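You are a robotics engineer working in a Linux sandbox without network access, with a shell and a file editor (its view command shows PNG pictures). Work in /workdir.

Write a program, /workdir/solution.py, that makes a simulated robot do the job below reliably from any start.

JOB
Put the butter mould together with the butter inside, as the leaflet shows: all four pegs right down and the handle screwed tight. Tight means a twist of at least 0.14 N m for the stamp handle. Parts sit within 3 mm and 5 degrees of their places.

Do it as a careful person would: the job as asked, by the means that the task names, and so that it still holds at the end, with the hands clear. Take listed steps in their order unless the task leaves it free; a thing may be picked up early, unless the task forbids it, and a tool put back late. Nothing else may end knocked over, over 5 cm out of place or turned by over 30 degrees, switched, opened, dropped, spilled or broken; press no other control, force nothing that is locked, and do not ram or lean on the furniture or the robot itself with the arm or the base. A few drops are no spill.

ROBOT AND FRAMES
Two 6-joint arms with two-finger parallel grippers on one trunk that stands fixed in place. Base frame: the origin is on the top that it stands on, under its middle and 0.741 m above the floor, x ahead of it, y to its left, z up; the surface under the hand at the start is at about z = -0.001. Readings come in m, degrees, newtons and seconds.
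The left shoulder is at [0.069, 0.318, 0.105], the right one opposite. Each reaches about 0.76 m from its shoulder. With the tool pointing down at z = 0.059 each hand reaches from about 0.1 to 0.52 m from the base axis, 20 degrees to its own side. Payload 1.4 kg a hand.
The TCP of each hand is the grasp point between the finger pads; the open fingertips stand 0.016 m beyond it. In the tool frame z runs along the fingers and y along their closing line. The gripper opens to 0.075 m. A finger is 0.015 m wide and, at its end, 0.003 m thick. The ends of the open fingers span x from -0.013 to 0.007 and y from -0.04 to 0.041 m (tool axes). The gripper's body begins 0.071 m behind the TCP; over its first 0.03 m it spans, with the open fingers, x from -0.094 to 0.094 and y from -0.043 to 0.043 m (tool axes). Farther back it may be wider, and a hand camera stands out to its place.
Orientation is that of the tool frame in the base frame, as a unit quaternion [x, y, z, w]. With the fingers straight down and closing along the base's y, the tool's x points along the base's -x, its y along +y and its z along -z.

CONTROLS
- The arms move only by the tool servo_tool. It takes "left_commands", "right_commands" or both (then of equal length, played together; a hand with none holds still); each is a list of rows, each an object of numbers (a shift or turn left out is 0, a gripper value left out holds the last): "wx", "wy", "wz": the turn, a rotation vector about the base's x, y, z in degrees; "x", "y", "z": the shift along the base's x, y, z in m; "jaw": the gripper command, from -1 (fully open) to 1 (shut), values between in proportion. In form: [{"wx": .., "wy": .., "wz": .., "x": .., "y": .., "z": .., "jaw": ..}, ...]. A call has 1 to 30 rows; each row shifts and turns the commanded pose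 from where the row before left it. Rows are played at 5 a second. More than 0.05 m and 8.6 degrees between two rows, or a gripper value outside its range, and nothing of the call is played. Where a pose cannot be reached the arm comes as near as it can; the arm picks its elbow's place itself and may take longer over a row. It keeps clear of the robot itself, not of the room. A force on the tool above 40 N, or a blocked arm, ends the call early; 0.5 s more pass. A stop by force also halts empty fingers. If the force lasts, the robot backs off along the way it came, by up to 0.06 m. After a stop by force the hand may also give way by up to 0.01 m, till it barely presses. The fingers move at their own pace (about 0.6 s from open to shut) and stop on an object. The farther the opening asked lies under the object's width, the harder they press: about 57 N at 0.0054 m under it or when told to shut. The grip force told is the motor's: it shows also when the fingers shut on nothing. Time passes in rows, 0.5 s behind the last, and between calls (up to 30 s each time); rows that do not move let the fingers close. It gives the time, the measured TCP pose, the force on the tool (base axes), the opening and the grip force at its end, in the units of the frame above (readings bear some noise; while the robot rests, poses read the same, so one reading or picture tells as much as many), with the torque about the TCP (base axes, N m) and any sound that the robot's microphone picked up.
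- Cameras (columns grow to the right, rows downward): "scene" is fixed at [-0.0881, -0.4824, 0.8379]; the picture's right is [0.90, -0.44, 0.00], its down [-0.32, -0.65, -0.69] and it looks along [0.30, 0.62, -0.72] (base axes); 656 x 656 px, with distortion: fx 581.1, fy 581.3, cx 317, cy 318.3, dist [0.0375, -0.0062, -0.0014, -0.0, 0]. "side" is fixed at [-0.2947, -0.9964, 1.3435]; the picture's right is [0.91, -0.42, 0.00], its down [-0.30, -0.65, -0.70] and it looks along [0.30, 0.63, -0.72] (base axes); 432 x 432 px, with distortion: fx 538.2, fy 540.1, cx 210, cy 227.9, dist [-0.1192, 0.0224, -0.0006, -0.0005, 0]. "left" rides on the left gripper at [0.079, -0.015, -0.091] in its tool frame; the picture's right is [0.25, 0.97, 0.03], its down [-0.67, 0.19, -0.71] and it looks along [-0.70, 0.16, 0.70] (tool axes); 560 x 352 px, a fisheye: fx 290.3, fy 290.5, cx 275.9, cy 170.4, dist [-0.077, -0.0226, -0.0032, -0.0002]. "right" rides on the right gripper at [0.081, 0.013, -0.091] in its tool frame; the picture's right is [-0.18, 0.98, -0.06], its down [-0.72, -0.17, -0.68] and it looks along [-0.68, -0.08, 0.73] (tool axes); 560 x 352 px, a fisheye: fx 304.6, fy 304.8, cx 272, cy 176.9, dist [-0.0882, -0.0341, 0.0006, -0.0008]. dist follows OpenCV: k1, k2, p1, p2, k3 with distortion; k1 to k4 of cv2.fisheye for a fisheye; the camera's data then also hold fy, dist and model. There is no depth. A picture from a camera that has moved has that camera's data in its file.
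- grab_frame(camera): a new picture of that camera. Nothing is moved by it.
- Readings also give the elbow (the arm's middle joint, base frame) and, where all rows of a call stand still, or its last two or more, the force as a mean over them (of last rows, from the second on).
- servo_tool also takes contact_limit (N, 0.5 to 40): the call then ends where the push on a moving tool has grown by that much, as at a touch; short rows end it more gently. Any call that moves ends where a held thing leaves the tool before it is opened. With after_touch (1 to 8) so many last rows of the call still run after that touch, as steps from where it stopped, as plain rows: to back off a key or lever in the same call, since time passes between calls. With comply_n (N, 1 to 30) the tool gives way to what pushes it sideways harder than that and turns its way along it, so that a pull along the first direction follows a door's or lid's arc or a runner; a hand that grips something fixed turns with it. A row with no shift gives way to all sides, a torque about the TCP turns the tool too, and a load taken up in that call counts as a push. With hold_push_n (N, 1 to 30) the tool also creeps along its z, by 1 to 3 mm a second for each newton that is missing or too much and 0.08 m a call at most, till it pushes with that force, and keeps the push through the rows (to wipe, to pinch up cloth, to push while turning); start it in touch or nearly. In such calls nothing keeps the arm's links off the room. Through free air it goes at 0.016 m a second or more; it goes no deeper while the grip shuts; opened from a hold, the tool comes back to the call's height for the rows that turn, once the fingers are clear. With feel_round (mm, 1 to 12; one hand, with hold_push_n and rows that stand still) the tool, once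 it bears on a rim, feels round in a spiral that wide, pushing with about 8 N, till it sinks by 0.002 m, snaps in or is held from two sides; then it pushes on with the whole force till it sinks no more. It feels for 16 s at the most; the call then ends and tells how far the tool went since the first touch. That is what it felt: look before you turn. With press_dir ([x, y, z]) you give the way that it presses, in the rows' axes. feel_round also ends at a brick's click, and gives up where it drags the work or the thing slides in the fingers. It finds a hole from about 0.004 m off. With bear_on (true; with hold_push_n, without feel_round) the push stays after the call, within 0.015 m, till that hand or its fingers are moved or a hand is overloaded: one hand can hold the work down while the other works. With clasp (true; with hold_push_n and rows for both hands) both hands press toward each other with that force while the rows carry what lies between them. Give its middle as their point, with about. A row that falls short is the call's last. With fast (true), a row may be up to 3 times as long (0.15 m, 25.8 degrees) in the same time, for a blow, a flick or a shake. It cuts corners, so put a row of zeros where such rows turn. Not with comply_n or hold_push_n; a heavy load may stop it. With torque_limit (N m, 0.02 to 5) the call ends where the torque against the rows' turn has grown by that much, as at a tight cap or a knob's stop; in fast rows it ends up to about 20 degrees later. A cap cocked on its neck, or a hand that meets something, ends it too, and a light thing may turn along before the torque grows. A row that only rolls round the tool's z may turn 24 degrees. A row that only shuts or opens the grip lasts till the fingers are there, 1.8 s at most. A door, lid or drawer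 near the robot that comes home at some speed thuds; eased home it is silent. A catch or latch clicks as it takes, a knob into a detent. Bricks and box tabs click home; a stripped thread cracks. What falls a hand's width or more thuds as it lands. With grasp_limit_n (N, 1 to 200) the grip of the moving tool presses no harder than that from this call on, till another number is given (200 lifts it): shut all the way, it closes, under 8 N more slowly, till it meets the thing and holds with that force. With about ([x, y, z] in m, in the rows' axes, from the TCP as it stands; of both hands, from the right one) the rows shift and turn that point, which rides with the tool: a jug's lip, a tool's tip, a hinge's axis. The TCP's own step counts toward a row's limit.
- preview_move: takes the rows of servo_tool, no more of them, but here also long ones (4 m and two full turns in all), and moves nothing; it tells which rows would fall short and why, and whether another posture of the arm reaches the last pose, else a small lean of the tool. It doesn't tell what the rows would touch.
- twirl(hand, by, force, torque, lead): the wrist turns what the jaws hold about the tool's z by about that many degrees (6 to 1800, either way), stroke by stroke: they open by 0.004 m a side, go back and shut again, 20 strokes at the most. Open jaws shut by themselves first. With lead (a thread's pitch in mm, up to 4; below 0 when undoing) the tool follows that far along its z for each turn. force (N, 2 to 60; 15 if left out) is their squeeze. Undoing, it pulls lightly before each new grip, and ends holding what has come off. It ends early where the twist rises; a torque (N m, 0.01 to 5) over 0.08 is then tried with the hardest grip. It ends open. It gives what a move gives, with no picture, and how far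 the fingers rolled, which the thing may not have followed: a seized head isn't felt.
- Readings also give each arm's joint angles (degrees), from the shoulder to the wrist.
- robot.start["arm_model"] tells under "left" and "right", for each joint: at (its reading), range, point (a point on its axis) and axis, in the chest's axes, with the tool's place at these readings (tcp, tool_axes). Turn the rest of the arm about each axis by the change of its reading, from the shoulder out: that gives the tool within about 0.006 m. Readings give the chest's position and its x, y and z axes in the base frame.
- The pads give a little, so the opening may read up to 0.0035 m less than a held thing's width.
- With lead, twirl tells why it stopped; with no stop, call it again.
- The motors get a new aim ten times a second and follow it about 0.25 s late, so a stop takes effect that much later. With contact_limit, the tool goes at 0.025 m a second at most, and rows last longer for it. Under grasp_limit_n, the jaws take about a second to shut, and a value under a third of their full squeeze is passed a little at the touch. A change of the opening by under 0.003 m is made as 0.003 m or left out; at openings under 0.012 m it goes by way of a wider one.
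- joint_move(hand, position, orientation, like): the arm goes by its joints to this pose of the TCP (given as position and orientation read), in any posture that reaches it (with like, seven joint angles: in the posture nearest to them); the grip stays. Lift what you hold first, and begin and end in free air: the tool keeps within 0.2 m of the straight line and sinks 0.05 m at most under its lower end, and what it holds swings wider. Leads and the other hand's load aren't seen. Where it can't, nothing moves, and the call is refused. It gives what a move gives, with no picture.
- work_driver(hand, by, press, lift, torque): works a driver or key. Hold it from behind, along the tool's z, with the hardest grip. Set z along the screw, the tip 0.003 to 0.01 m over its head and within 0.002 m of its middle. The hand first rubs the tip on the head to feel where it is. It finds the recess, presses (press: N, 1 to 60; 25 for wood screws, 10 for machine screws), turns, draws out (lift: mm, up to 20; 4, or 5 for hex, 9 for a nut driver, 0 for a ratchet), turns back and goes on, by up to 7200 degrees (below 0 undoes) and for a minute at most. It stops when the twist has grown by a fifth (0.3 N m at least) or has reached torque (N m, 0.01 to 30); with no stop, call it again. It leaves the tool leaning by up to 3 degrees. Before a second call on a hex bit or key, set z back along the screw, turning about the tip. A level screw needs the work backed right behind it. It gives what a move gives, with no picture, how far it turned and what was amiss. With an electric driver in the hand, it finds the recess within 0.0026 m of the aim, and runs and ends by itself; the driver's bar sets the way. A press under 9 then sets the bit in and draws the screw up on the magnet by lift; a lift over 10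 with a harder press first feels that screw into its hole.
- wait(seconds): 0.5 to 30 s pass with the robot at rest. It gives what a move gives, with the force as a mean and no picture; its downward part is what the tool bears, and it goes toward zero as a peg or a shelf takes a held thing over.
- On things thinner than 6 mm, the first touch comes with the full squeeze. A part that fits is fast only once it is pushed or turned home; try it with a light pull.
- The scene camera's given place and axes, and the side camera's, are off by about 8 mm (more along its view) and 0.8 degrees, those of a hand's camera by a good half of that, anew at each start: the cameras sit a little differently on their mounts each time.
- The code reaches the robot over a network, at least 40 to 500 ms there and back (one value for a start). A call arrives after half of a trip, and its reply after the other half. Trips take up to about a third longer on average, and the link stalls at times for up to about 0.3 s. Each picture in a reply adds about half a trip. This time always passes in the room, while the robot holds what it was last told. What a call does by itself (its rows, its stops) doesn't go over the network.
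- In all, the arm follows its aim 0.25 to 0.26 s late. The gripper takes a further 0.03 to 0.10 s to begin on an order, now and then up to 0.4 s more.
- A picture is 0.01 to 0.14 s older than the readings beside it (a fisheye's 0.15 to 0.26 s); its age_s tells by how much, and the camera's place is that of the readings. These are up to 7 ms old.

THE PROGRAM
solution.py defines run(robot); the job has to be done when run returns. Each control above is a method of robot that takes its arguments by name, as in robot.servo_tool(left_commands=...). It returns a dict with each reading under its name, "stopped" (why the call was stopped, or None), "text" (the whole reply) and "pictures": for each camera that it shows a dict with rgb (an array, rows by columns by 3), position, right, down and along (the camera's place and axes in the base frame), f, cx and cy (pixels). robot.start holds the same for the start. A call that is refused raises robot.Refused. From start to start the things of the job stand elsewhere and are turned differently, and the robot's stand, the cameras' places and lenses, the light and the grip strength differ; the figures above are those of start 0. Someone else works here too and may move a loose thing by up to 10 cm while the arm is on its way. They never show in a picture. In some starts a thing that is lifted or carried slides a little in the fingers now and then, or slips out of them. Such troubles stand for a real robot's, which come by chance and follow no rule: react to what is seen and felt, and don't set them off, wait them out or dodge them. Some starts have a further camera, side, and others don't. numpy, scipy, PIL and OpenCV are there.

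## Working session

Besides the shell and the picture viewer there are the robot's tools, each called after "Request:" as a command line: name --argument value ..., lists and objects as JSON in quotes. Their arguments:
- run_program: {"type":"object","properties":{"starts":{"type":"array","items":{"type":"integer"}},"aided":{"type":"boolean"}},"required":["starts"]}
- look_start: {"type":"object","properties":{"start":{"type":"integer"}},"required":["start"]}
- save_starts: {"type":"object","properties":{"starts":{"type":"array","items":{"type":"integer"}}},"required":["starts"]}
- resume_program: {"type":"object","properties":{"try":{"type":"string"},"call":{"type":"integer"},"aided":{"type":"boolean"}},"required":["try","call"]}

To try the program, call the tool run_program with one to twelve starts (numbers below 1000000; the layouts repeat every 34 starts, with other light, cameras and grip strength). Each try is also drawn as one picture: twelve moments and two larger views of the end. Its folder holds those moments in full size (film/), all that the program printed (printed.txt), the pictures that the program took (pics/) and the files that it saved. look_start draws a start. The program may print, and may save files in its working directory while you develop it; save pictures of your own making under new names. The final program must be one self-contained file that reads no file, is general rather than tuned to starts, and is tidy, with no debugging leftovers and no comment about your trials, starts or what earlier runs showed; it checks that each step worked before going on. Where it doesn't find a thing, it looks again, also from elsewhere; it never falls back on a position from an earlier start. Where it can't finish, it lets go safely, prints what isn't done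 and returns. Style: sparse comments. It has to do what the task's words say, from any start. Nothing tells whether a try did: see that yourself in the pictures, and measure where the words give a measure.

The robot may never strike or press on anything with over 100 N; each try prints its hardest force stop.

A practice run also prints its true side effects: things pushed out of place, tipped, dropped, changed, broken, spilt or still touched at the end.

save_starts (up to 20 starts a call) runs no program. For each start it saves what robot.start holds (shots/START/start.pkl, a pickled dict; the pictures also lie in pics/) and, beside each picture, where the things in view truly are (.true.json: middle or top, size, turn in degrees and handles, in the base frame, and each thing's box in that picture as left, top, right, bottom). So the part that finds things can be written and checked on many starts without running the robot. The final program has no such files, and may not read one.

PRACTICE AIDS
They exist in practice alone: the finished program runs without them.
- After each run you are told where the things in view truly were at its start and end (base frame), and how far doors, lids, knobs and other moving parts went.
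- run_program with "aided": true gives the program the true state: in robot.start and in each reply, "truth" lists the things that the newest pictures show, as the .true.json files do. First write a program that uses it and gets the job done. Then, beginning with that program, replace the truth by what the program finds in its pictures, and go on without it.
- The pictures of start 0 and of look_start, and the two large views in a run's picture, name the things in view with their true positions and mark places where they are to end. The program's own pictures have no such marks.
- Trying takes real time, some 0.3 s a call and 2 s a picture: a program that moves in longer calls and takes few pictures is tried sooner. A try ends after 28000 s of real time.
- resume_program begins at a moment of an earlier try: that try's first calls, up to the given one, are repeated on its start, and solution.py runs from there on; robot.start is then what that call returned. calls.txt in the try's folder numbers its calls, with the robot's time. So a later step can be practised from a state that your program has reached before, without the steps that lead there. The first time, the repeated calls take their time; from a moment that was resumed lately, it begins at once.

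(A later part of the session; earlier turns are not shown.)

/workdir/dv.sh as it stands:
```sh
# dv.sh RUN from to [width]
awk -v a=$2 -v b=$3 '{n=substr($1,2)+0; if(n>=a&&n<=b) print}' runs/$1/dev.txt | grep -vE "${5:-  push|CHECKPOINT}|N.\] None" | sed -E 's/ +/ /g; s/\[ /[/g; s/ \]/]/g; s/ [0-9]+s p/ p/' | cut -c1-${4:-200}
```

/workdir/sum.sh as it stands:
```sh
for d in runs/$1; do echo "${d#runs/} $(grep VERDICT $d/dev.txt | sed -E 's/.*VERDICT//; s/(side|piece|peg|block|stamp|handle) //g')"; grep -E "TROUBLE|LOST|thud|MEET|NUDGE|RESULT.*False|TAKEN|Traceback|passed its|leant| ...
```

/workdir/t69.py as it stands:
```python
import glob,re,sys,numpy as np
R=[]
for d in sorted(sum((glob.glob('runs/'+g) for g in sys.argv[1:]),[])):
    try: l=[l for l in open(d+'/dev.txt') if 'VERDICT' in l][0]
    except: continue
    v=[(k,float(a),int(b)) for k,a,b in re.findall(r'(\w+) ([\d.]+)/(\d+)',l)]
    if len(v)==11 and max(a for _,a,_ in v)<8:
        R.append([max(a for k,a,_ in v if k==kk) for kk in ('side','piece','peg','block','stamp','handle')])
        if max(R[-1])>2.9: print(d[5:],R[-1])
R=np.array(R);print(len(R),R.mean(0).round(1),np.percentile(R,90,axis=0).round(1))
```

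Request:
run_program --starts '[345,318,319,320,321,322,323,324,325,326,327,328]' --aided true

```text
start 345: the program ran to its end; ended at 1113 s after 503 calls; force stops 0; side effects: bm butter broken; picture: runs/033_start345/film.png
truly, at the start (base frame, m): mould board middle [0.22, -0.23, 0.01], turned 86.0 degrees; long side middle [0.358, 0.042, 0.037], turned 102.0 degrees; long side middle [0.433, 0.065, 0.037], turned 101.0 degrees; end piece middle [0.279, 0.035, 0.037], turned 101.0 degrees; end piece middle [0.33, 0.045, 0.037], turned 101.0 degrees; peg middle [0.188, -0.466, 0.035], turned -159.0 degrees; peg middle [0.156, -0.499, 0.035], turned -51.0 degrees; peg middle [0.125, -0.533, 0.035], turned -47.0 degrees; peg middle [0.093, -0.566, 0.035], turned -11.0 degrees; butter block middle [0.442, -0.499, 0.021], turned -59.0 degrees; butter stamp middle [0.437, -0.307, 0.011], turned 171.0 degrees; stamp handle middle [0.468, -0.154, 0.011], turned -140.0 degrees; leaflet middle [0.652, -0.296, 0.128], turned -96.0 degrees; butter tile middle [0.355, -0.52, -0.001], turned -95.0 degrees; slotted holder middle [0.356, 0.05, 0.006], turned -79.0 degrees; peg holder middle [0.14, -0.516, 0.013], turned -134.0 degrees
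truly, at the end (base frame, m): mould board middle [0.22, -0.23, 0.01], turned 86.0 degrees; long side middle [0.257, -0.23, 0.047], turned 86.0 degrees; long side middle [0.184, -0.227, 0.047], turned 86.0 degrees; end piece middle [0.217, -0.292, 0.047], turned -3.0 degrees; end piece middle [0.225, -0.167, 0.047], turned -3.0 degrees; peg middle [0.188, -0.152, 0.063], turned 122.0 degrees; peg middle [0.179, -0.303, 0.063], turned 46.0 degrees; peg middle [0.252, -0.307, 0.063], turned 42.0 degrees; peg middle [0.262, -0.155, 0.063], turned -32.0 degrees; butter block middle [0.443, -0.5, 0.021], turned -59.0 degrees; butter stamp middle [0.437, -0.307, 0.011], turned 171.0 degrees; stamp handle middle [0.468, -0.154, 0.011], turned -140.0 degrees; peg holder middle [0.141, -0.516, 0.013], turned -134.0 degrees; butter tile middle [0.355, -0.52, -0.001], turned -95.0 degrees
Giving up: no hand can take the butter.
Not done: butter not in its place, stamp not in its place, handle not in its place, handle not tight.

start 318: the program ran to its end; ended at 1480 s after 643 calls; force stops 0; side effects: none; picture: runs/033_start318/film.png
truly, at the start (base frame, m): mould board middle [0.343, 0.218, 0.013], turned -37.0 degrees; long side middle [0.514, 0.454, 0.04], turned 51.0 degrees; long side middle [0.554, 0.421, 0.04], turned -130.0 degrees; end piece middle [0.433, 0.52, 0.04], turned 51.0 degrees; end piece middle [0.473, 0.487, 0.04], turned 51.0 degrees; peg middle [0.19, 0.176, 0.038], turned -167.0 degrees; peg middle [0.148, 0.158, 0.038], turned 14.0 degrees; peg middle [0.105, 0.14, 0.038], turned -54.0 degrees; peg middle [0.063, 0.122, 0.038], turned 170.0 degrees; butter block middle [0.234, -0.1, 0.028], turned -158.0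 degrees; butter stamp middle [0.486, 0.07, 0.014], turned -103.0 degrees; stamp handle middle [0.563, 0.283, 0.014], turned -130.0 degrees; butter tile middle [0.246, -0.047, 0.002], turned -81.0 degrees; leaflet middle [0.582, -0.124, 0.131], turned -130.0 degrees; slotted holder middle [0.494, 0.471, 0.009], turned -129.0 degrees
truly, at the end (base frame, m): mould board middle [0.343, 0.218, 0.013], turned -37.0 degrees; long side middle [0.365, 0.247, 0.05], turned -37.0 degrees; long side middle [0.321, 0.189, 0.05], turned 143.0 degrees; end piece middle [0.393, 0.181, 0.05], turned 53.0 degrees; end piece middle [0.294, 0.256, 0.05], turned 53.0 degrees; peg middle [0.425, 0.201, 0.066], turned -48.0 degrees; peg middle [0.26, 0.235, 0.066], turned 68.0 degrees; peg middle [0.382, 0.143, 0.066], turned 158.0 degrees; peg middle [0.304, 0.293, 0.066], turned -155.0 degrees; butter block middle [0.342, 0.218, 0.05], turned 144.0 degrees; butter stamp middle [0.343, 0.218, 0.088], turned -37.0 degrees; stamp handle middle [0.343, 0.218, 0.114], turned -142.0 degrees
The mould is together and the handle is tight.

start 319: the program ran to its end; ended at 2177 s after 889 calls; force stops 1, the hardest at 55 N; side effects: none; picture: runs/033_start319/film.png
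truly, at the start (base frame, m): mould board middle [0.285, 0.331, 0.007], turned 128.0 degrees; long side middle [0.585, 0.464, 0.034], turned 15.0 degrees; long side middle [0.599, 0.414, 0.034], turned 15.0 degrees; end piece middle [0.557, 0.565, 0.034], turned 16.0 degrees; end piece middle [0.571, 0.514, 0.034], turned 15.0 degrees; peg middle [0.256, 0.112, 0.032], turned 39.0 degrees; peg middle [0.223, 0.08, 0.032], turned 155.0 degrees; peg middle [0.19, 0.048, 0.032], turned 134.0 degrees; peg middle [0.157, 0.016, 0.032], turned -123.0 degrees; butter block middle [0.323, -0.092, 0.022], turned 121.0 degrees; butter stamp middle [0.412, 0.097, 0.008], turned -1.0 degrees; stamp handle middle [0.487, 0.199, 0.007], turned -95.0 degrees; butter tile middle [0.303, -0.049, -0.004], turned -122.0 degrees; leaflet middle [0.654, -0.011, 0.124], turned -137.0 degrees; peg holder middle [0.206, 0.064, 0.01], turned -136.0 degrees; slotted holder middle [0.578, 0.489, 0.003], turned -165.0 degrees
truly, at the end (base frame, m): mould board middle [0.288, 0.331, 0.007], turned 128.0 degrees; long side middle [0.143, -0.395, -0.001], turned -99.0 degrees; long side middle [0.355, 0.322, 0.047], turned -52.0 degrees; end piece middle [0.18, 0.158, 0.017], turned -72.0 degrees; end piece middle [0.259, -0.297, 0.024], turned -73.0 degrees; peg middle [0.256, 0.112, 0.032], turned 39.0 degrees; peg middle [0.223, 0.08, 0.032], turned 155.0 degrees; peg middle [0.19, 0.048, 0.032], turned 134.0 degrees; peg middle [0.157, 0.016, 0.032], turned -123.0 degrees; butter block middle [0.323, -0.092, 0.022], turned 121.0 degrees; butter stamp middle [0.412, 0.097, 0.008], turned -1.0 degrees; stamp handle middle [0.487, 0.199, 0.007], turned -95.0 degrees
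Giving up: there is no free way for the arm.
Not done: end piece not in its place, peg not in its place, peg not in its place, peg not in its place, peg not in its place, butter not in its place, stamp not in its place, handle not in its place, handle not tight.

start 320: the program ran to its end; ended at 1678 s after 692 calls; force stops 0; side effects: none; picture: runs/033_start320/film.png
truly, at the start (base frame, m): mould board middle [0.328, -0.213, 0.007], turned -83.0 degrees; long side middle [0.221, 0.097, 0.034], turned 130.0 degrees; long side middle [0.261, 0.13, 0.034], turned 130.0 degrees; end piece middle [0.141, 0.031, 0.034], turned 130.0 degrees; end piece middle [0.181, 0.064, 0.034], turned 130.0 degrees; peg middle [0.173, -0.405, 0.032], turned 78.0 degrees; peg middle [0.171, -0.451, 0.032], turned 124.0 degrees; peg middle [0.169, -0.497, 0.032], turned -84.0 degrees; peg middle [0.167, -0.543, 0.032], turned 44.0 degrees; butter block middle [0.525, -0.51, 0.019], turned 14.0 degrees; butter stamp middle [0.511, -0.354, 0.008], turned -95.0 degrees; stamp handle middle [0.404, 0.038, 0.008], turned -155.0 degrees; lid middle [0.662, 0.274, 0.118], turned -92.0 degrees; butter tile middle [0.445, -0.524, -0.004], turned -87.0 degrees; stoneware jar middle [0.662, 0.274, 0.053], turned -92.0 degrees; slotted holder middle [0.201, 0.081, 0.003], turned -50.0 degrees
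truly, at the end (base frame, m): mould board middle [0.328, -0.213, 0.007], turned -83.0 degrees; long side middle [0.364, -0.209, 0.044], turned 97.0 degrees; long side middle [0.292, -0.218, 0.044], turned 97.0 degrees; end piece middle [0.32, -0.152, 0.044], turned 7.0 degrees; end piece middle [0.335, -0.275, 0.044], turned 7.0 degrees; peg middle [0.355, -0.133, 0.06], turned -68.0 degrees; peg middle [0.373, -0.284, 0.06], turned 165.0 degrees; peg middle [0.301, -0.293, 0.06], turned -13.0 degrees; peg middle [0.283, -0.142, 0.06], turned -35.0 degrees; butter block middle [0.328, -0.214, 0.044], turned 97.0 degrees; butter stamp middle [0.327, -0.213, 0.082], turned 97.0 degrees; stamp handle middle [0.327, -0.213, 0.108], turned -7.0 degrees; peg holder middle [0.17, -0.474, 0.01], turned -93.0 degrees; butter tile middle [0.445, -0.524, -0.004], turned -87.0 degrees
The mould is together and the handle is tight.

start 321: the program ran to its end; ended at 1552 s after 717 calls; force stops 0; side effects: none; picture: runs/033_start321/film.png
truly, at the start (base frame, m): mould board middle [0.397, 0.208, 0.014], turned -105.0 degrees; long side middle [0.622, 0.407, 0.041], turned 27.0 degrees; long side middle [0.645, 0.361, 0.041], turned 27.0 degrees; end piece middle [0.575, 0.5, 0.041], turned 27.0 degrees; end piece middle [0.598, 0.453, 0.041], turned 27.0 degrees; peg middle [0.164, 0.181, 0.039], turned -26.0 degrees; peg middle [0.135, 0.145, 0.039], turned 50.0 degrees; peg middle [0.107, 0.109, 0.039], turned 20.0 degrees; peg middle [0.078, 0.073, 0.039], turned -130.0 degrees; butter block middle [0.42, -0.067, 0.021], turned -112.0 degrees; butter stamp middle [0.278, -0.093, 0.023], turned 153.0 degrees; stamp handle middle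 [0.516, 0.103, 0.014], turned 143.0 degrees; butter tile middle [0.273, -0.071, 0.003], turned -109.0 degrees; leaflet middle [0.627, -0.108, 0.131], turned -128.0 degrees; slotted holder middle [0.61, 0.43, 0.01], turned -153.0 degrees; peg holder middle [0.121, 0.127, 0.017], turned -128.0 degrees
truly, at the end (base frame, m): mould board middle [0.396, 0.208, 0.014], turned -106.0 degrees; long side middle [0.432, 0.198, 0.051], turned -105.0 degrees; long side middle [0.361, 0.217, 0.051], turned 75.0 degrees; end piece middle [0.381, 0.148, 0.051], turned -15.0 degrees; end piece middle [0.412, 0.268, 0.051], turned -16.0 degrees; peg middle [0.381, 0.29, 0.067], turned -152.0 degrees; peg middle [0.452, 0.271, 0.067], turned -21.0 degrees; peg middle [0.341, 0.145, 0.067], turned 75.0 degrees; peg middle [0.412, 0.126, 0.067], turned -16.0 degrees; butter block middle [0.397, 0.208, 0.051], turned -105.0 degrees; butter stamp middle [0.395, 0.209, 0.089], turned 75.0 degrees; stamp handle middle [0.395, 0.209, 0.114], turned 88.0 degrees
The mould is together and the handle is tight.

start 322: the program ran to its end; ended at 1553 s after 716 calls; force stops 0; side effects: none; picture: runs/033_start322/film.png
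truly, at the start (base frame, m): mould board middle [0.294, 0.145, 0.01], turned -89.0 degrees; long side middle [0.283, 0.395, 0.037], turned 97.0 degrees; long side middle [0.334, 0.403, 0.037], turned 98.0 degrees; end piece middle [0.18, 0.38, 0.037], turned 98.0 degrees; end piece middle [0.231, 0.388, 0.037], turned 98.0 degrees; peg middle [0.189, -0.11, 0.035], turned -30.0 degrees; peg middle [0.197, -0.155, 0.035], turned -180.0 degrees; peg middle [0.205, -0.2, 0.035], turned 97.0 degrees; peg middle [0.213, -0.245, 0.035], turned -148.0 degrees; butter block middle [0.142, 0.02, 0.017], turned -66.0 degrees; butter stamp middle [0.452, 0.058, 0.011], turned 110.0 degrees; stamp handle middle [0.466, 0.185, 0.01], turned -69.0 degrees; butter tile middle [0.418, -0.152, -0.001], turned -66.0 degrees; slotted holder middle [0.257, 0.392, 0.006], turned -82.0 degrees; peg holder middle [0.201, -0.177, 0.013], turned -80.0 degrees; leaflet middle [0.651, 0.107, 0.127], turned -81.0 degrees
truly, at the end (base frame, m): mould board middle [0.294, 0.145, 0.01], turned -89.0 degrees; long side middle [0.258, 0.144, 0.047], turned 90.0 degrees; long side middle [0.331, 0.145, 0.047], turned 90.0 degrees; end piece middle [0.294, 0.207, 0.047], turned 0.0 degrees; end piece middle [0.294, 0.083, 0.047], turned -179.0 degrees; peg middle [0.258, 0.219, 0.063], turned 46.0 degrees; peg middle [0.33, 0.221, 0.063], turned 47.0 degrees; peg middle [0.331, 0.069, 0.063], turned 45.0 degrees; peg middle [0.258, 0.068, 0.063], turned -136.0 degrees; butter block middle [0.294, 0.145, 0.047], turned -89.0 degrees; butter stamp middle [0.294, 0.145, 0.085], turned 91.0 degrees; stamp handle middle [0.294, 0.145, 0.11], turned -164.0 degrees; slotted holder middle [0.257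, 0.392, 0.006], turned -82.0 degrees
The mould is together and the handle is tight.

start 323: the program ran to its end; ended at 1633 s after 678 calls; force stops 0; side effects: none; picture: runs/033_start323/film.png
truly, at the start (base frame, m): mould board middle [0.32, 0.201, 0.014], turned -168.0 degrees; long side middle [0.658, 0.18, 0.041], turned 24.0 degrees; long side middle [0.679, 0.133, 0.041], turned 24.0 degrees; end piece middle [0.615, 0.275, 0.041], turned 24.0 degrees; end piece middle [0.636, 0.228, 0.041], turned 24.0 degrees; peg middle [0.251, -0.027, 0.039], turned -48.0 degrees; peg middle [0.218, -0.059, 0.039], turned -169.0 degrees; peg middle [0.185, -0.091, 0.039], turned -89.0 degrees; peg middle [0.152, -0.123, 0.039], turned 68.0 degrees; butter block middle [0.107, 0.139, 0.021], turned 14.0 degrees; butter stamp middle [0.33, -0.092, 0.023], turned 44.0 degrees; stamp handle middle [0.483, 0.077, 0.015], turned 36.0 degrees; peg holder middle [0.202, -0.075, 0.017], turned -136.0 degrees; leaflet middle [0.554, -0.174, 0.132], turned -134.0 degrees; butter tile middle [0.391, -0.062, 0.003], turned -151.0 degrees; slotted holder middle [0.647, 0.204, 0.01], turned -156.0 degrees
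truly, at the end (base frame, m): mould board middle [0.32, 0.201, 0.014], turned -168.0 degrees; long side middle [0.327, 0.165, 0.051], turned 11.0 degrees; long side middle [0.313, 0.237, 0.051], turned 11.0 degrees; end piece middle [0.258, 0.189, 0.051], turned -78.0 degrees; end piece middle [0.38, 0.214, 0.051], turned -79.0 degrees; peg middle [0.402, 0.18, 0.067], turned 31.0 degrees; peg middle [0.388, 0.252, 0.067], turned -63.0 degrees; peg middle [0.252, 0.15, 0.067], turned -64.0 degrees; peg middle [0.238, 0.221, 0.067], turned 63.0 degrees; butter block middle [0.319, 0.201, 0.051], turned -165.0 degrees; butter stamp middle [0.318, 0.202, 0.089], turned 11.0 degrees; stamp handle middle [0.318, 0.202, 0.115], turned 58.0 degrees
The mould is together and the handle is tight.

start 324: the program ran to its end; ended at 1507 s after 689 calls; force stops 0; side effects: none; picture: runs/033_start324/film.png
truly, at the start (base frame, m): mould board middle [0.283, 0.199, 0.014], turned -86.0 degrees; long side middle [0.239, 0.506, 0.041], turned 111.0 degrees; long side middle [0.287, 0.524, 0.041], turned 111.0 degrees; end piece middle [0.142, 0.468, 0.041], turned 111.0 degrees; end piece middle [0.19, 0.487, 0.041], turned 111.0 degrees; peg middle [0.119, 0.009, 0.039], turned 140.0 degrees; peg middle [0.143, -0.03, 0.039], turned 37.0 degrees; peg middle [0.167, -0.07, 0.039], turned -156.0 degrees; peg middle [0.19, -0.109, 0.039], turned 85.0 degrees; butter block middle [0.405, -0.003, 0.029], turned 164.0 degrees; butter stamp middle [0.432, 0.279, 0.015], turned -177.0 degrees; stamp handle middle [0.444, 0.375, 0.015], turned 20.0 degrees; leaflet middle [0.658, 0.26, 0.131], turned -85.0 degrees; butter tile middle [0.427,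 -0.038, 0.003], turned -22.0 degrees; slotted holder middle [0.214, 0.496, 0.01], turned -69.0 degrees; peg holder middle [0.155, -0.05, 0.017], turned -59.0 degrees
truly, at the end (base frame, m): mould board middle [0.283, 0.199, 0.014], turned -87.0 degrees; long side middle [0.247, 0.196, 0.051], turned -87.0 degrees; long side middle [0.32, 0.2, 0.051], turned -87.0 degrees; end piece middle [0.28, 0.261, 0.051], turned 2.0 degrees; end piece middle [0.287, 0.137, 0.051], turned 3.0 degrees; peg middle [0.315, 0.276, 0.067], turned 16.0 degrees; peg middle [0.251, 0.12, 0.067], turned 75.0 degrees; peg middle [0.324, 0.124, 0.067], turned -137.0 degrees; peg middle [0.242, 0.272, 0.067], turned -33.0 degrees; butter block middle [0.283, 0.2, 0.051], turned 94.0 degrees; butter stamp middle [0.282, 0.198, 0.089], turned 93.0 degrees; stamp handle middle [0.282, 0.198, 0.114], turned 78.0 degrees; slotted holder middle [0.214, 0.496, 0.01], turned -69.0 degrees
The mould is together and the handle is tight.

start 325: the program ran to its end; ended at 1519 s after 641 calls; force stops 0; side effects: none; picture: runs/033_start325/film.png
truly, at the start (base frame, m): mould board middle [0.279, 0.264, 0.013], turned 86.0 degrees; long side middle [0.301, 0.595, 0.04], turned 96.0 degrees; long side middle [0.352, 0.601, 0.04], turned 96.0 degrees; end piece middle [0.197, 0.583, 0.04], turned 96.0 degrees; end piece middle [0.249, 0.589, 0.04], turned 96.0 degrees; peg middle [0.275, 0.041, 0.038], turned -126.0 degrees; peg middle [0.278, -0.005, 0.038], turned -9.0 degrees; peg middle [0.281, -0.05, 0.038], turned -152.0 degrees; peg middle [0.284, -0.096, 0.038], turned -123.0 degrees; butter block middle [0.053, 0.111, 0.02], turned 148.0 degrees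; butter stamp middle [0.492, 0.541, 0.014], turned -171.0 degrees; stamp handle middle [0.541, 0.292, 0.014], turned -61.0 degrees; butter tile middle [0.416, 0.041, 0.002], turned -83.0 degrees; leaflet middle [0.694, 0.229, 0.131], turned -91.0 degrees; peg holder middle [0.28, -0.027, 0.016], turned -86.0 degrees; slotted holder middle [0.275, 0.592, 0.009], turned -84.0 degrees
truly, at the end (base frame, m): mould board middle [0.279, 0.264, 0.013], turned 86.0 degrees; long side middle [0.242, 0.265, 0.05], turned -94.0 degrees; long side middle [0.315, 0.26, 0.05], turned 86.0 degrees; end piece middle [0.274, 0.201, 0.05], turned -4.0 degrees; end piece middle [0.283, 0.325, 0.05], turned -4.0 degrees; peg middle [0.237, 0.189, 0.066], turned 41.0 degrees; peg middle [0.31, 0.184, 0.066], turned -170.0 degrees; peg middle [0.248, 0.341, 0.066], turned 80.0 degrees; peg middle [0.32, 0.335, 0.066], turned -163.0 degrees; butter block middle [0.28, 0.262, 0.05], turned 86.0 degrees; butter stamp middle [0.278, 0.263, 0.088], turned -93.0 degrees; stamp handle middle [0.278, 0.263, 0.114], turned -137.0 degrees; slotted holder middle [0.275, 0.592, 0.009], turned -84.0 degrees; apple cider bottle middle [0.323, -0.742, 0.073], turned -91.0 degrees; cherry cider bottle middle [0.251, -0.841, 0.073], turned -91.0 degrees
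The mould is together and the handle is tight.

start 326: the program ran to its end; ended at 1536 s after 720 calls; force stops 0; side effects: none; picture: runs/033_start326/film.png
truly, at the start (base frame, m): mould board middle [0.191, 0.178, 0.013], turned -95.0 degrees; long side middle [0.422, 0.423, 0.04], turned -86.0 degrees; long side middle [0.474, 0.426, 0.04], turned 93.0 degrees; end piece middle [0.318, 0.416, 0.04], turned 93.0 degrees; end piece middle [0.37, 0.419, 0.04], turned 93.0 degrees; peg middle [0.208, -0.092, 0.038], turned -164.0 degrees; peg middle [0.19, -0.135, 0.038], turned 23.0 degrees; peg middle [0.172, -0.177, 0.038], turned 173.0 degrees; peg middle [0.154, -0.219, 0.038], turned -149.0 degrees; butter block middle [0.393, -0.231, 0.02], turned -167.0 degrees; butter stamp middle [0.491, 0.008, 0.014], turned 26.0 degrees; stamp handle middle [0.397, 0.149, 0.014], turned 144.0 degrees; butter tile middle [0.341, -0.124, 0.002], turned -94.0 degrees; slotted holder middle [0.396, 0.421, 0.009], turned -87.0 degrees; peg holder middle [0.181, -0.156, 0.016], turned -113.0 degrees; leaflet middle [0.695, 0.034, 0.131], turned -89.0 degrees
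truly, at the end (base frame, m): mould board middle [0.192, 0.178, 0.013], turned -95.0 degrees; long side middle [0.155, 0.18, 0.05], turned -95.0 degrees; long side middle [0.228, 0.174, 0.05], turned 85.0 degrees; end piece middle [0.197, 0.239, 0.05], turned -5.0 degrees; end piece middle [0.187, 0.115, 0.05], turned 175.0 degrees; peg middle [0.234, 0.25, 0.066], turned 94.0 degrees; peg middle [0.264, -0.028, 0.005], turned -61.0 degrees; peg middle [0.221, 0.099, 0.066], turned -110.0 degrees; peg middle [0.149, 0.104, 0.066], turned -76.0 degrees; butter block middle [0.393, -0.231, 0.02], turned -167.0 degrees; butter stamp middle [0.491, 0.008, 0.014], turned 26.0 degrees; stamp handle middle [0.397, 0.149, 0.014], turned 144.0 degrees; slotted holder middle [0.397, 0.421, 0.009], turned -87.0 degrees; apple cider bottle middle [0.259, -0.875, 0.073], turned -94.0 degrees
Giving up: the peg does not stay in its place.
Not done: peg not in its place, butter not in its place, stamp not in its place, handle not in its place, handle not tight.

start 327: the program ran to its end; ended at 1377 s after 635 calls; force stops 0; side effects: none; picture: runs/033_start327/film.png
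truly, at the start (base frame, m): mould board middle [0.342, 0.204, 0.011], turned -93.0 degrees; long side middle [0.303, 0.468, 0.038], turned 80.0 degrees; long side middle [0.355, 0.459, 0.038], turned -99.0 degrees; end piece middle [0.201, 0.485, 0.038], turned 80.0 degrees; end piece middle [0.252, 0.477, 0.038], turned 80.0 degrees; peg middle [0.194, -0.05, 0.036], turned -43.0 degrees; peg middle [0.18, -0.094, 0.036], turned 94.0 degrees; peg middle [0.166, -0.137, 0.036], turned 176.0 degrees; peg middle [0.152, -0.181, 0.036], turned -163.0 degrees; butter block middle [0.135, 0.12, 0.018], turned 75.0 degrees; butter stamp middle [0.507, 0.116, 0.012], turned -123.0 degrees; stamp handle middle [0.506, 0.346, 0.012], turned -29.0 degrees; slotted holder middle [0.278, 0.472, 0.007], turned -100.0 degrees; butter tile middle [0.389, -0.084, 0.0], turned -129.0 degrees; peg holder middle [0.173, -0.115, 0.014], turned -108.0 degrees; leaflet middle [0.706, 0.087, 0.128], turned -100.0 degrees
truly, at the end (base frame, m): mould board middle [0.342, 0.204, 0.011], turned -93.0 degrees; long side middle [0.306, 0.208, 0.048], turned -93.0 degrees; long side middle [0.378, 0.202, 0.048], turned -93.0 degrees; end piece middle [0.339, 0.142, 0.048], turned -3.0 degrees; end piece middle [0.346, 0.266, 0.048], turned -4.0 degrees; peg middle [0.374, 0.126, 0.064], turned 32.0 degrees; peg middle [0.382, 0.278, 0.064], turned 161.0 degrees; peg middle [0.301, 0.132, 0.064], turned -48.0 degrees; peg middle [0.311, 0.284, 0.064], turned 70.0 degrees; butter block middle [0.342, 0.204, 0.048], turned 88.0 degrees; butter stamp middle [0.341, 0.205, 0.086], turned 87.0 degrees; stamp handle middle [0.341, 0.205, 0.111], turned 71.0 degrees; slotted holder middle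 [0.278, 0.472, 0.007], turned -100.0 degrees; peg holder middle [0.173, -0.116, 0.014], turned -108.0 degrees; butter tile middle [0.389, -0.084, 0.0], turned -129.0 degrees
The mould is together and the handle is tight.

start 328: the program ran to its end; ended at 1396 s after 633 calls; force stops 0; side effects: none; picture: runs/033_start328/film.png
truly, at the start (base frame, m): mould board middle [0.181, 0.092, 0.013], turned 87.0 degrees; long side middle [0.341, 0.347, 0.04], turned 99.0 degrees; long side middle [0.392, 0.355, 0.04], turned 99.0 degrees; end piece middle [0.238, 0.331, 0.04], turned 99.0 degrees; end piece middle [0.29, 0.339, 0.04], turned 99.0 degrees; peg middle [0.26, -0.139, 0.038], turned 62.0 degrees; peg middle [0.232, -0.175, 0.038], turned -3.0 degrees; peg middle [0.203, -0.21, 0.038], turned -175.0 degrees; peg middle [0.174, -0.246, 0.038], turned -98.0 degrees; butter block middle [0.298, -0.347, 0.02], turned -164.0 degrees; butter stamp middle [0.399, 0.007, 0.014], turned -65.0 degrees; stamp handle middle [0.446, 0.225, 0.014], turned -141.0 degrees; slotted holder middle [0.315, 0.343, 0.009], turned -81.0 degrees; butter tile middle [0.348, -0.213, 0.002], turned -93.0 degrees; peg holder middle [0.217, -0.192, 0.016], turned -129.0 degrees; leaflet middle [0.696, 0.06, 0.131], turned -102.0 degrees
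truly, at the end (base frame, m): mould board middle [0.181, 0.092, 0.013], turned 87.0 degrees; long side middle [0.144, 0.094, 0.05], turned 87.0 degrees; long side middle [0.217, 0.091, 0.05], turned 87.0 degrees; end piece middle [0.185, 0.154, 0.05], turned -3.0 degrees; end piece middle [0.178, 0.03, 0.05], turned -3.0 degrees; peg middle [0.221, 0.167, 0.066], turned 160.0 degrees; peg middle [0.148, 0.17, 0.066], turned 35.0 degrees; peg middle [0.213, 0.015, 0.066], turned -18.0 degrees; peg middle [0.141, 0.018, 0.066], turned -2.0 degrees; butter block middle [0.181, 0.091, 0.05], turned -93.0 degrees; butter stamp middle [0.181, 0.093, 0.088], turned -92.0 degrees; stamp handle middle [0.181, 0.093, 0.114], turned 45.0 degrees; slotted holder middle [0.315, 0.343, 0.009], turned -81.0 degrees; peg holder middle [0.217, -0.194, 0.016], turned -129.0 degrees
The mould is together and the handle is tight.
```

```bash
cd /workdir && sh sum.sh '033*' 46 420 | grep -v "^\[[0-9]*\] slide? end piece[^;]*;$"; python3 t69.py '033*'; sh dv.sh 033_start345 400 503 190 | head -70
```

```text
033_start318  0.3/0, 0.3/0, 1.3/0, 1.3/0, 0.9/0, 1.0/0, 0.7/0, 0.7/0, 1.0/1, 0.0/0, 0.0/0
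[162] slide? end piece 0.71 -> 0.86 [ -1. 0.1 ;[185] slide? end piece 0.79 -> 0.86 [-0.3 0.2 ;
033_start319  714.3/90, 49.6/23, 193.7/97, 584.1/69, 148.2/0, 190.0/0, 233.4/0, 277.6/0, 425.0/7, 275.0/51, 259.3/85
[171] slide? end piece 0.75 -> 0.84 [-1.4 -0.8;[229] slide? end piece 0.83 -> 0.90 [-0.3 -0.3;[236] slide? end piece 0.26 -> 0.81 [-17.9 -0.;[289] slide? end piece 0.66 -> 0.95 [-11.3 -2.;[311] slide? end piece 0.69 -> 0.78 [-0.9 -0.1;[343] slide? end piece 0.73 -> 0.86 [ 7. 0. -4;[348] slide? end piece 0.82 -> 0.91 [ 4.6 -0. ;[352] slide? end piece 0.79 -> 0.93 [ 6.9 -0.1;[353] TROUBLE the end piece does not go into
033_start320  0.6/0, 0.7/0, 0.7/0, 1.5/0, 0.5/0, 0.8/0, 0.5/0, 0.8/0, 1.0/0, 1.0/0, 1.0/0
[199] slide? end piece 0.78 -> 0.88 [-0.2 0.1 ;[469] RESULT stamp False 0.78/130 [-2.8 -0.3 4;
033_start321  0.7/1, 1.2/1, 2.3/1, 1.6/0, 1.0/0, 0.5/0, 1.2/0, 1.7/0, 1.0/1, 1.4/1, 1.7/0
[182] slide? end piece 0.83 -> 0.93 [-0.3 0.1 ;[352] LOST peg;[394] LOST butter;
033_start322  0.8/1, 0.7/1, 1.5/1, 1.5/0, 2.2/0, 0.7/0, 1.5/0, 1.0/0, 0.0/0, 0.0/0, 1.0/0
[229] slide? end piece 0.76 -> 0.93 [-0.2 0. -;[242] RESULT end piece False 0.76/88 [ 0.1 -0.;[484] RESULT handle False 0.06/44 [ 0.2 -2.3 0;[486] RESULT handle False 0.13/43 [-0.3 0.1 0.;[488] RESULT handle False 0.04/45 [ 1.4 -1. 0.;[657] RESULT stamp False 0.80/80 [-3.6 -0.5 0.;
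033_start323  0.6/1, 0.6/1, 2.4/0, 0.5/1, 0.9/0, 1.8/0, 1.8/0, 0.5/0, 1.0/3, 2.2/1, 2.2/0
[120] slide? long side 0.63 -> 0.83 [ 3.1 0. 0;[196] slide? end piece 0.71 -> 0.81 [2.9 0.2 0;[206] slide? end piece 0.70 -> 0.78 [ 0.6 0.1 ;[243] slide? end piece 0.79 -> 0.90 [ 0.4 -0.1;
033_start324  1.3/0, 1.0/0, 1.1/1, 1.4/0, 0.8/0, 1.7/0, 1.5/0, 0.7/0, 1.0/1, 1.4/0, 1.7/0
[111] LOST board;[246] slide? end piece 0.63 -> 0.78 [-0. 0. -0;[443] RESULT stamp False 0.70/130 [ 1.5 -1.8 6;[586] RESULT stamp False 0.68/67 [-3.5 -0.6 0.;[638] RESULT end piece False 0.80/78 [-2.8 -1.;[640] RESULT end piece False 0.79/69 [-2.9 -1.;[642] RESULT end piece False 0.65/56 [-2.6 -1.;
033_start325  1.6/0, 1.6/0, 2.3/0, 0.3/0, 2.1/0, 2.1/0, 1.0/0, 2.1/0, 2.2/0, 1.4/1, 1.4/0
[133] slide? long side 0.59 -> 0.93 [ 7. -1.7 ;[135] slide? long side 0.69 -> 0.78 [-0.6 -0.3;[172] slide? end piece 0.78 -> 0.89 [ 0. 0.2 -;[179] slide? end piece 0.81 -> 0.91 [-0.1 0.2 ;[595] RESULT stamp False 0.72/43 [-4.2 -0.5 -0;
033_start326  1.3/0, 1.0/0, 0.4/180, 2.3/0, 1.2/0, 147.4/90, 1.1/0, 1.9/0, 456.7/72, 351.8/59, 229.9/85
[165] slide? end piece 0.78 -> 0.91 [-0.5 -0.3;[206] slide? end piece 0.60 -> 0.92 [ 4.5 -0.4;[241] RESULT end piece False 0.86/53 [ 0.3 2.6;[243] RESULT end piece False 0.78/96 [-0.6 3.6;[247] slide? long side 0.50 -> 0.66 [-26.1 0.1;[247] slide? end piece 0.44 -> 0.81 [ 0.2 12.4;[266] RESULT end piece False 0.86/107 [-30.9 -;[270] RESULT end piece False 0.89/88 [-30.3 -1;[272] RESULT end piece False 0.88/90 [-30.8 
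033_start327  2.2/0, 0.7/0, 1.1/0, 1.4/1, 0.9/0, 0.7/0, 1.6/0, 3.1/0, 0.0/1, 1.4/0, 1.7/0
[109] slide? long side 0.74 -> 0.82 [-3.5 0.6 ;[303] slide? peg 0.28 -> 0.85 [ 0. 0.5 -11.1 0;[412] LOST stamp;
033_start328  0.4/0, 1.1/0, 1.4/0, 1.1/0, 1.5/0, 0.7/0, 0.8/0, 0.7/0, 1.0/0, 1.0/1, 1.0/0
[112] slide? long side 0.78 -> 0.86 [ 0.3 -0.2;
033_start345  2.6/0, 0.8/0, 1.7/1, 2.3/1, 0.7/0, 0.9/0, 1.2/0, 2.1/0, 351.1/35, 241.9/85, 278.0/85
[203] slide? end piece 0.82 -> 0.93 [-4. -0.2 ;[218] slide? end piece 0.82 -> 0.93 [ 1.5 -0.3;[264] slide? end piece 0.58 -> 0.77 [-0.4 -0.1;[266] slide? end piece 0.72 -> 0.89 [-0.6 -0.3;[473] LOST butter;[495] LOST butter;[500] TROUBLE no hand can take the butter;[500] TROUBLE no hand can take the butter;[500] TROUBLE no hand can take the butter;[500] TROUBLE no hand can take the butter;[500] Traceback (most recent
033_start327 [2.2, 1.4, 3.1, 0.0, 1.4, 1.7]
9 [1.1 1.7 1.8 0.9 1.1 1.3] [1.7 2.3 2.4 1.2 1.6 1.8]
[402 p90 m1783] settled [-2.6 -1.7 34.3 -0.1 0.6 1.6] [-1.9 -0.7 0.]
[404 p91 m1784] look 0.79 slack [-0.6 -0.1 0. 0. 0.2 -0.] | board 0.81/109 [-0.5 -0.2 -0. 0. -0. -0.1] | peg 0.50/30 [-0.2 -0. 0. -0.1 0.1 -0.]
[404 p91 m1802] slide? peg 0.50 -> 0.71 [-9.8 -4.7 -4.1 -6.3 11.8 -0.1] 
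[404 p91 m1802] pecked [-2.2 0.1 23.4 2.2 2.1 1.5] [-1.2 0.7 0.] [-0.9, -0.4, 0.2] true [74.8 -36.9 91.] t3 err [1.5 0.6 -0.3]
[407 p91 m1802] pushed [0.5 -1.1 3.4 -0.5 -0.4 0.5]
[410 p91 m1802] pushed [1.9 -0.9 2.5 -0.3 -0.2 -0.]
[413 p91 m1802] pushed [2.9 -0.4 2.7 -0.3 0. -0.]
[416 p91 m1802] pushed [3.8 -0.3 2.6 -0.3 0.3 -0.1]
[421 p92 m1803] look 0.85 slack [0. -0. 0.1 0. -0. 0.] | board 0.84/123 [-0. 0.8 -0. 0. 0. 0.] | peg 0.81/32 [-5.1 0.4 -3.3 0.4 1.2 -0.]
[421 p92 m1803] RESULT peg True 0.81/32 [-1.3 0.3 -0.2 0.4 1.2 -0.] true [77.7 -36.7 68.] t0 err [0.9 -0.2 0.2]
[421 p92 m1803] PLAN peg right tilt -0 cost 1.2 direct
[423 p93 m1804] look 0.92 slack [-0.1 0.1 -1.8 0.2 -0.1 0.] | peg holder 0.92/80 [1.8 0.4 0. -0. -0. 0.1]
[423 p93 m1804] part 0.83/31 err [-2.5 3.3 -0.]
[425 p94 m1805] look 0.94 slack [-0.3 -0.1 -0.3 0.2 -0.1 -0.] | peg holder 0.92/87 [0.2 -0.3 0. -0. -0. 0.]
[425 p94 m1805] part 0.90/35 err [-2.7 3.3 0.]
[429 p94 m1805] gripped 12.5 54.8 [-0.1 0.5 0.8 -0.5 0.2 -0.2]
[433 p95 m1806] look 0.85 slack [0. -0.1 0.1 0.1 -0.1 -0.] | board 0.92/121 [-0.3 0.6 -0. 0. 0. -0.] | peg 0.74/34 [-0.4 0.1 -0.3 -0.1 0.6 0.]
[435 p96 m1807] look 0.82 slack [0.2 0.4 0. 0. -0. -0.1] | board 0.82/133 [0.4 -0.3 0. 0. 0. 0.1] | peg 0.72/35 [0.6 0.1 0.2 0.1 -0.6 -0.]
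[437 p97 m1808] look 0.84 slack [-0.1 0.1 -0.1 0. -0. -0.] | board 0.79/133 [-0. -0.1 0. 0. 0. 0.] | peg 0.60/36 [-0.3 -0.1 -0.1 -0.1 0.3 0.]
[437 p97 m1808] settled [0.1 0.1 32.2 1.3 0.8 0.9] true [76.7 35.4 99.] t2 err [1. 0.4 -1.2]
[445 p97 m1808] settled [0.1 -0.4 32.4 1.4 0.9 0.] [0. 0. 0.]
[447 p98 m1809] look 0.85 slack [-0.4 -0.1 -0.3 0.2 0.1 0.1] | board 0.84/134 [-0.3 -0.1 0. 0. -0. -0.2] | peg 0.66/28 [0.1 0.2 0.1 0.2 -0.2 0.]
[447 p98 m1809] pecked [-1.1 0.8 21.7 4. 2.9 -0.1] [-1.8 1.5 0.] [-1.3, -0.2, -1.0] true [76.7 35.4 89.] t5 err [1. 0.3 -0.6]
[450 p98 m1809] pushed [1.1 -0.9 0.8 -0.2 -0.6 0.4]
[455 p99 m1810] look 0.85 slack [0. -0. -0. -0. -0.1 0.] | board 0.80/123 [0.4 0.6 0. -0. 0. -0.1] | peg 0.81/32 [-2.6 0.8 0.1 -0.1 0.7 -0.]
[455 p99 m1810] RESULT peg True 0.81/32 [-1.2 0.2 0.1 -0.1 0.7 -0.] true [75.6 37.4 68.] t0 err [1.6 0.8 -0.1]
[457 p100 m1811] look 0.89 slack [0. 0.3 -0.7 0.1 -0. -0.] | board 0.84/135 [1.1 0.1 0. 0. 0. 0.5] | peg 0.84/21 [0. -0.1 -0.1 -0.5 -0.3 -0.] | peg 0.79/15 [0. 0. 0.2 0. -0.2 -0.] | peg 0.79
[457 p100 m1811] CREEP [0.7 -0.8 -1.8 0.6] ['[', '2.6'] ['[', '0.5'] ['[-62.1', '-1.3'] ['[63.2', '-0.6']
[457 p100 m1811] PLAN butter right tilt 10 cost 0.7 direct
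[459 p101 m1812] look 0.88 slack [0. 0. -0.3 0.2 0.3 -0.1] | butter 0.88/94 [1.2 -0.4 1. 0. -0. 0.3]
[459 p101 m1812] part 0.88/94 err [-2.4 -0.4 -3.3]
[461 p102 m1813] look 0.74 slack [-1.6 0.3 0.4 0.1 0.8 -0.] | butter 0.74/123 [-1.6 -0.3 -0.1 0. -0. -0.1]
[461 p102 m1813] part 0.74/123 err [-3.5 0.8 -3.3]
[466 p102 m1813] SAYS servo_tool ['stopped in row 4 (right hand): the held thing left the tool; the commanded pose is now the measured one'] stopped in row 4 (right hand): the held thing lef
[466 p102 m1813] soft 50.0 0.3
[468 p102 m1813] soft 49.2 0.2
[470 p102 m1813] soft 49.2 0.1
[472 p102 m1813] soft 49.2 0.1
[472 p102 m1813] gripped 49.2 0.1 [0.6 0.3 -0.4 -0.5 0.5 0.2]
[473 p102 m1813] LOST butter
[477 p103 m1872] recover butter 1.01 1 [444.8 -497.6 28.] 90 err [-1.8 -1.4 -2.]
[479 p104 m1993] recover butter 0.95 2 [445.5 -499.4 21.9] 0 err [-2.5 0.4 4.1]
[479 p104 m1993] PLAN butter right tilt 10 cost 0.7 direct
[481 p105 m1994] look 0.76 slack [-0.6 -0.1 1.1 0. 0.2 -0.] | butter 0.76/96 [-12. 1.8 -3.9 0. -0. 0.3]
[481 p105 m1994] part 0.76/96 err [-7.3 11.6 8.]
[483 p106 m1995] look 0.79 slack [-0.3 0.5 -0.7 0.2 0.4 -0.1] | butter 0.79/108 [-0.2 -0.5 0.8 0. -0. 0.]
[483 p106 m1995] part 0.79/108 err [-7.9 11.5 7.2]
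[488 p106 m1995] soft 51.0 0.0
[490 p106 m1995] soft 49.0 0.1
[492 p106 m1995] soft 49.0 0.7
[494 p106 m1995] soft 48.0 0.6
[494 p106 m1995] gripped 48.0 0.6 [-1.2 0.1 -2.8 -0.2 0. 0.3]
[495 p106 m1995] LOST butter
[498 p107 m2050] recover butter 1.00 1 [444.8 -500.1 24.9] 98 err [-1.8 0.1 1.1]
[500 p108 m2171] recover butter 0.99 2 [441.3 -494.8 33.2] 96 err [1.7 -5.2 -7.2]
[500 p108 m2171] TROUBLE no hand can take the butter
[500 p108 m2171] TROUBLE no hand can take the butter
[500 p108 m2171] TROUBLE no hand can take the butter
[500 p108 m2171] TROUBLE no hand can take the butter
[500 p108 m2171] Traceback (most recent call last):
[503 p109 m2171] VERDICT side 2.6/0, side 0.8/0, piece 1.7/1, piece 2.3/1, peg 0.7/0, peg 0.9/0, peg 1.2/0, peg 2.1/0, block 351.1/35, stamp 241.9/85, handle 278.0/85
[503 p109 m2171] END cpu 167
```

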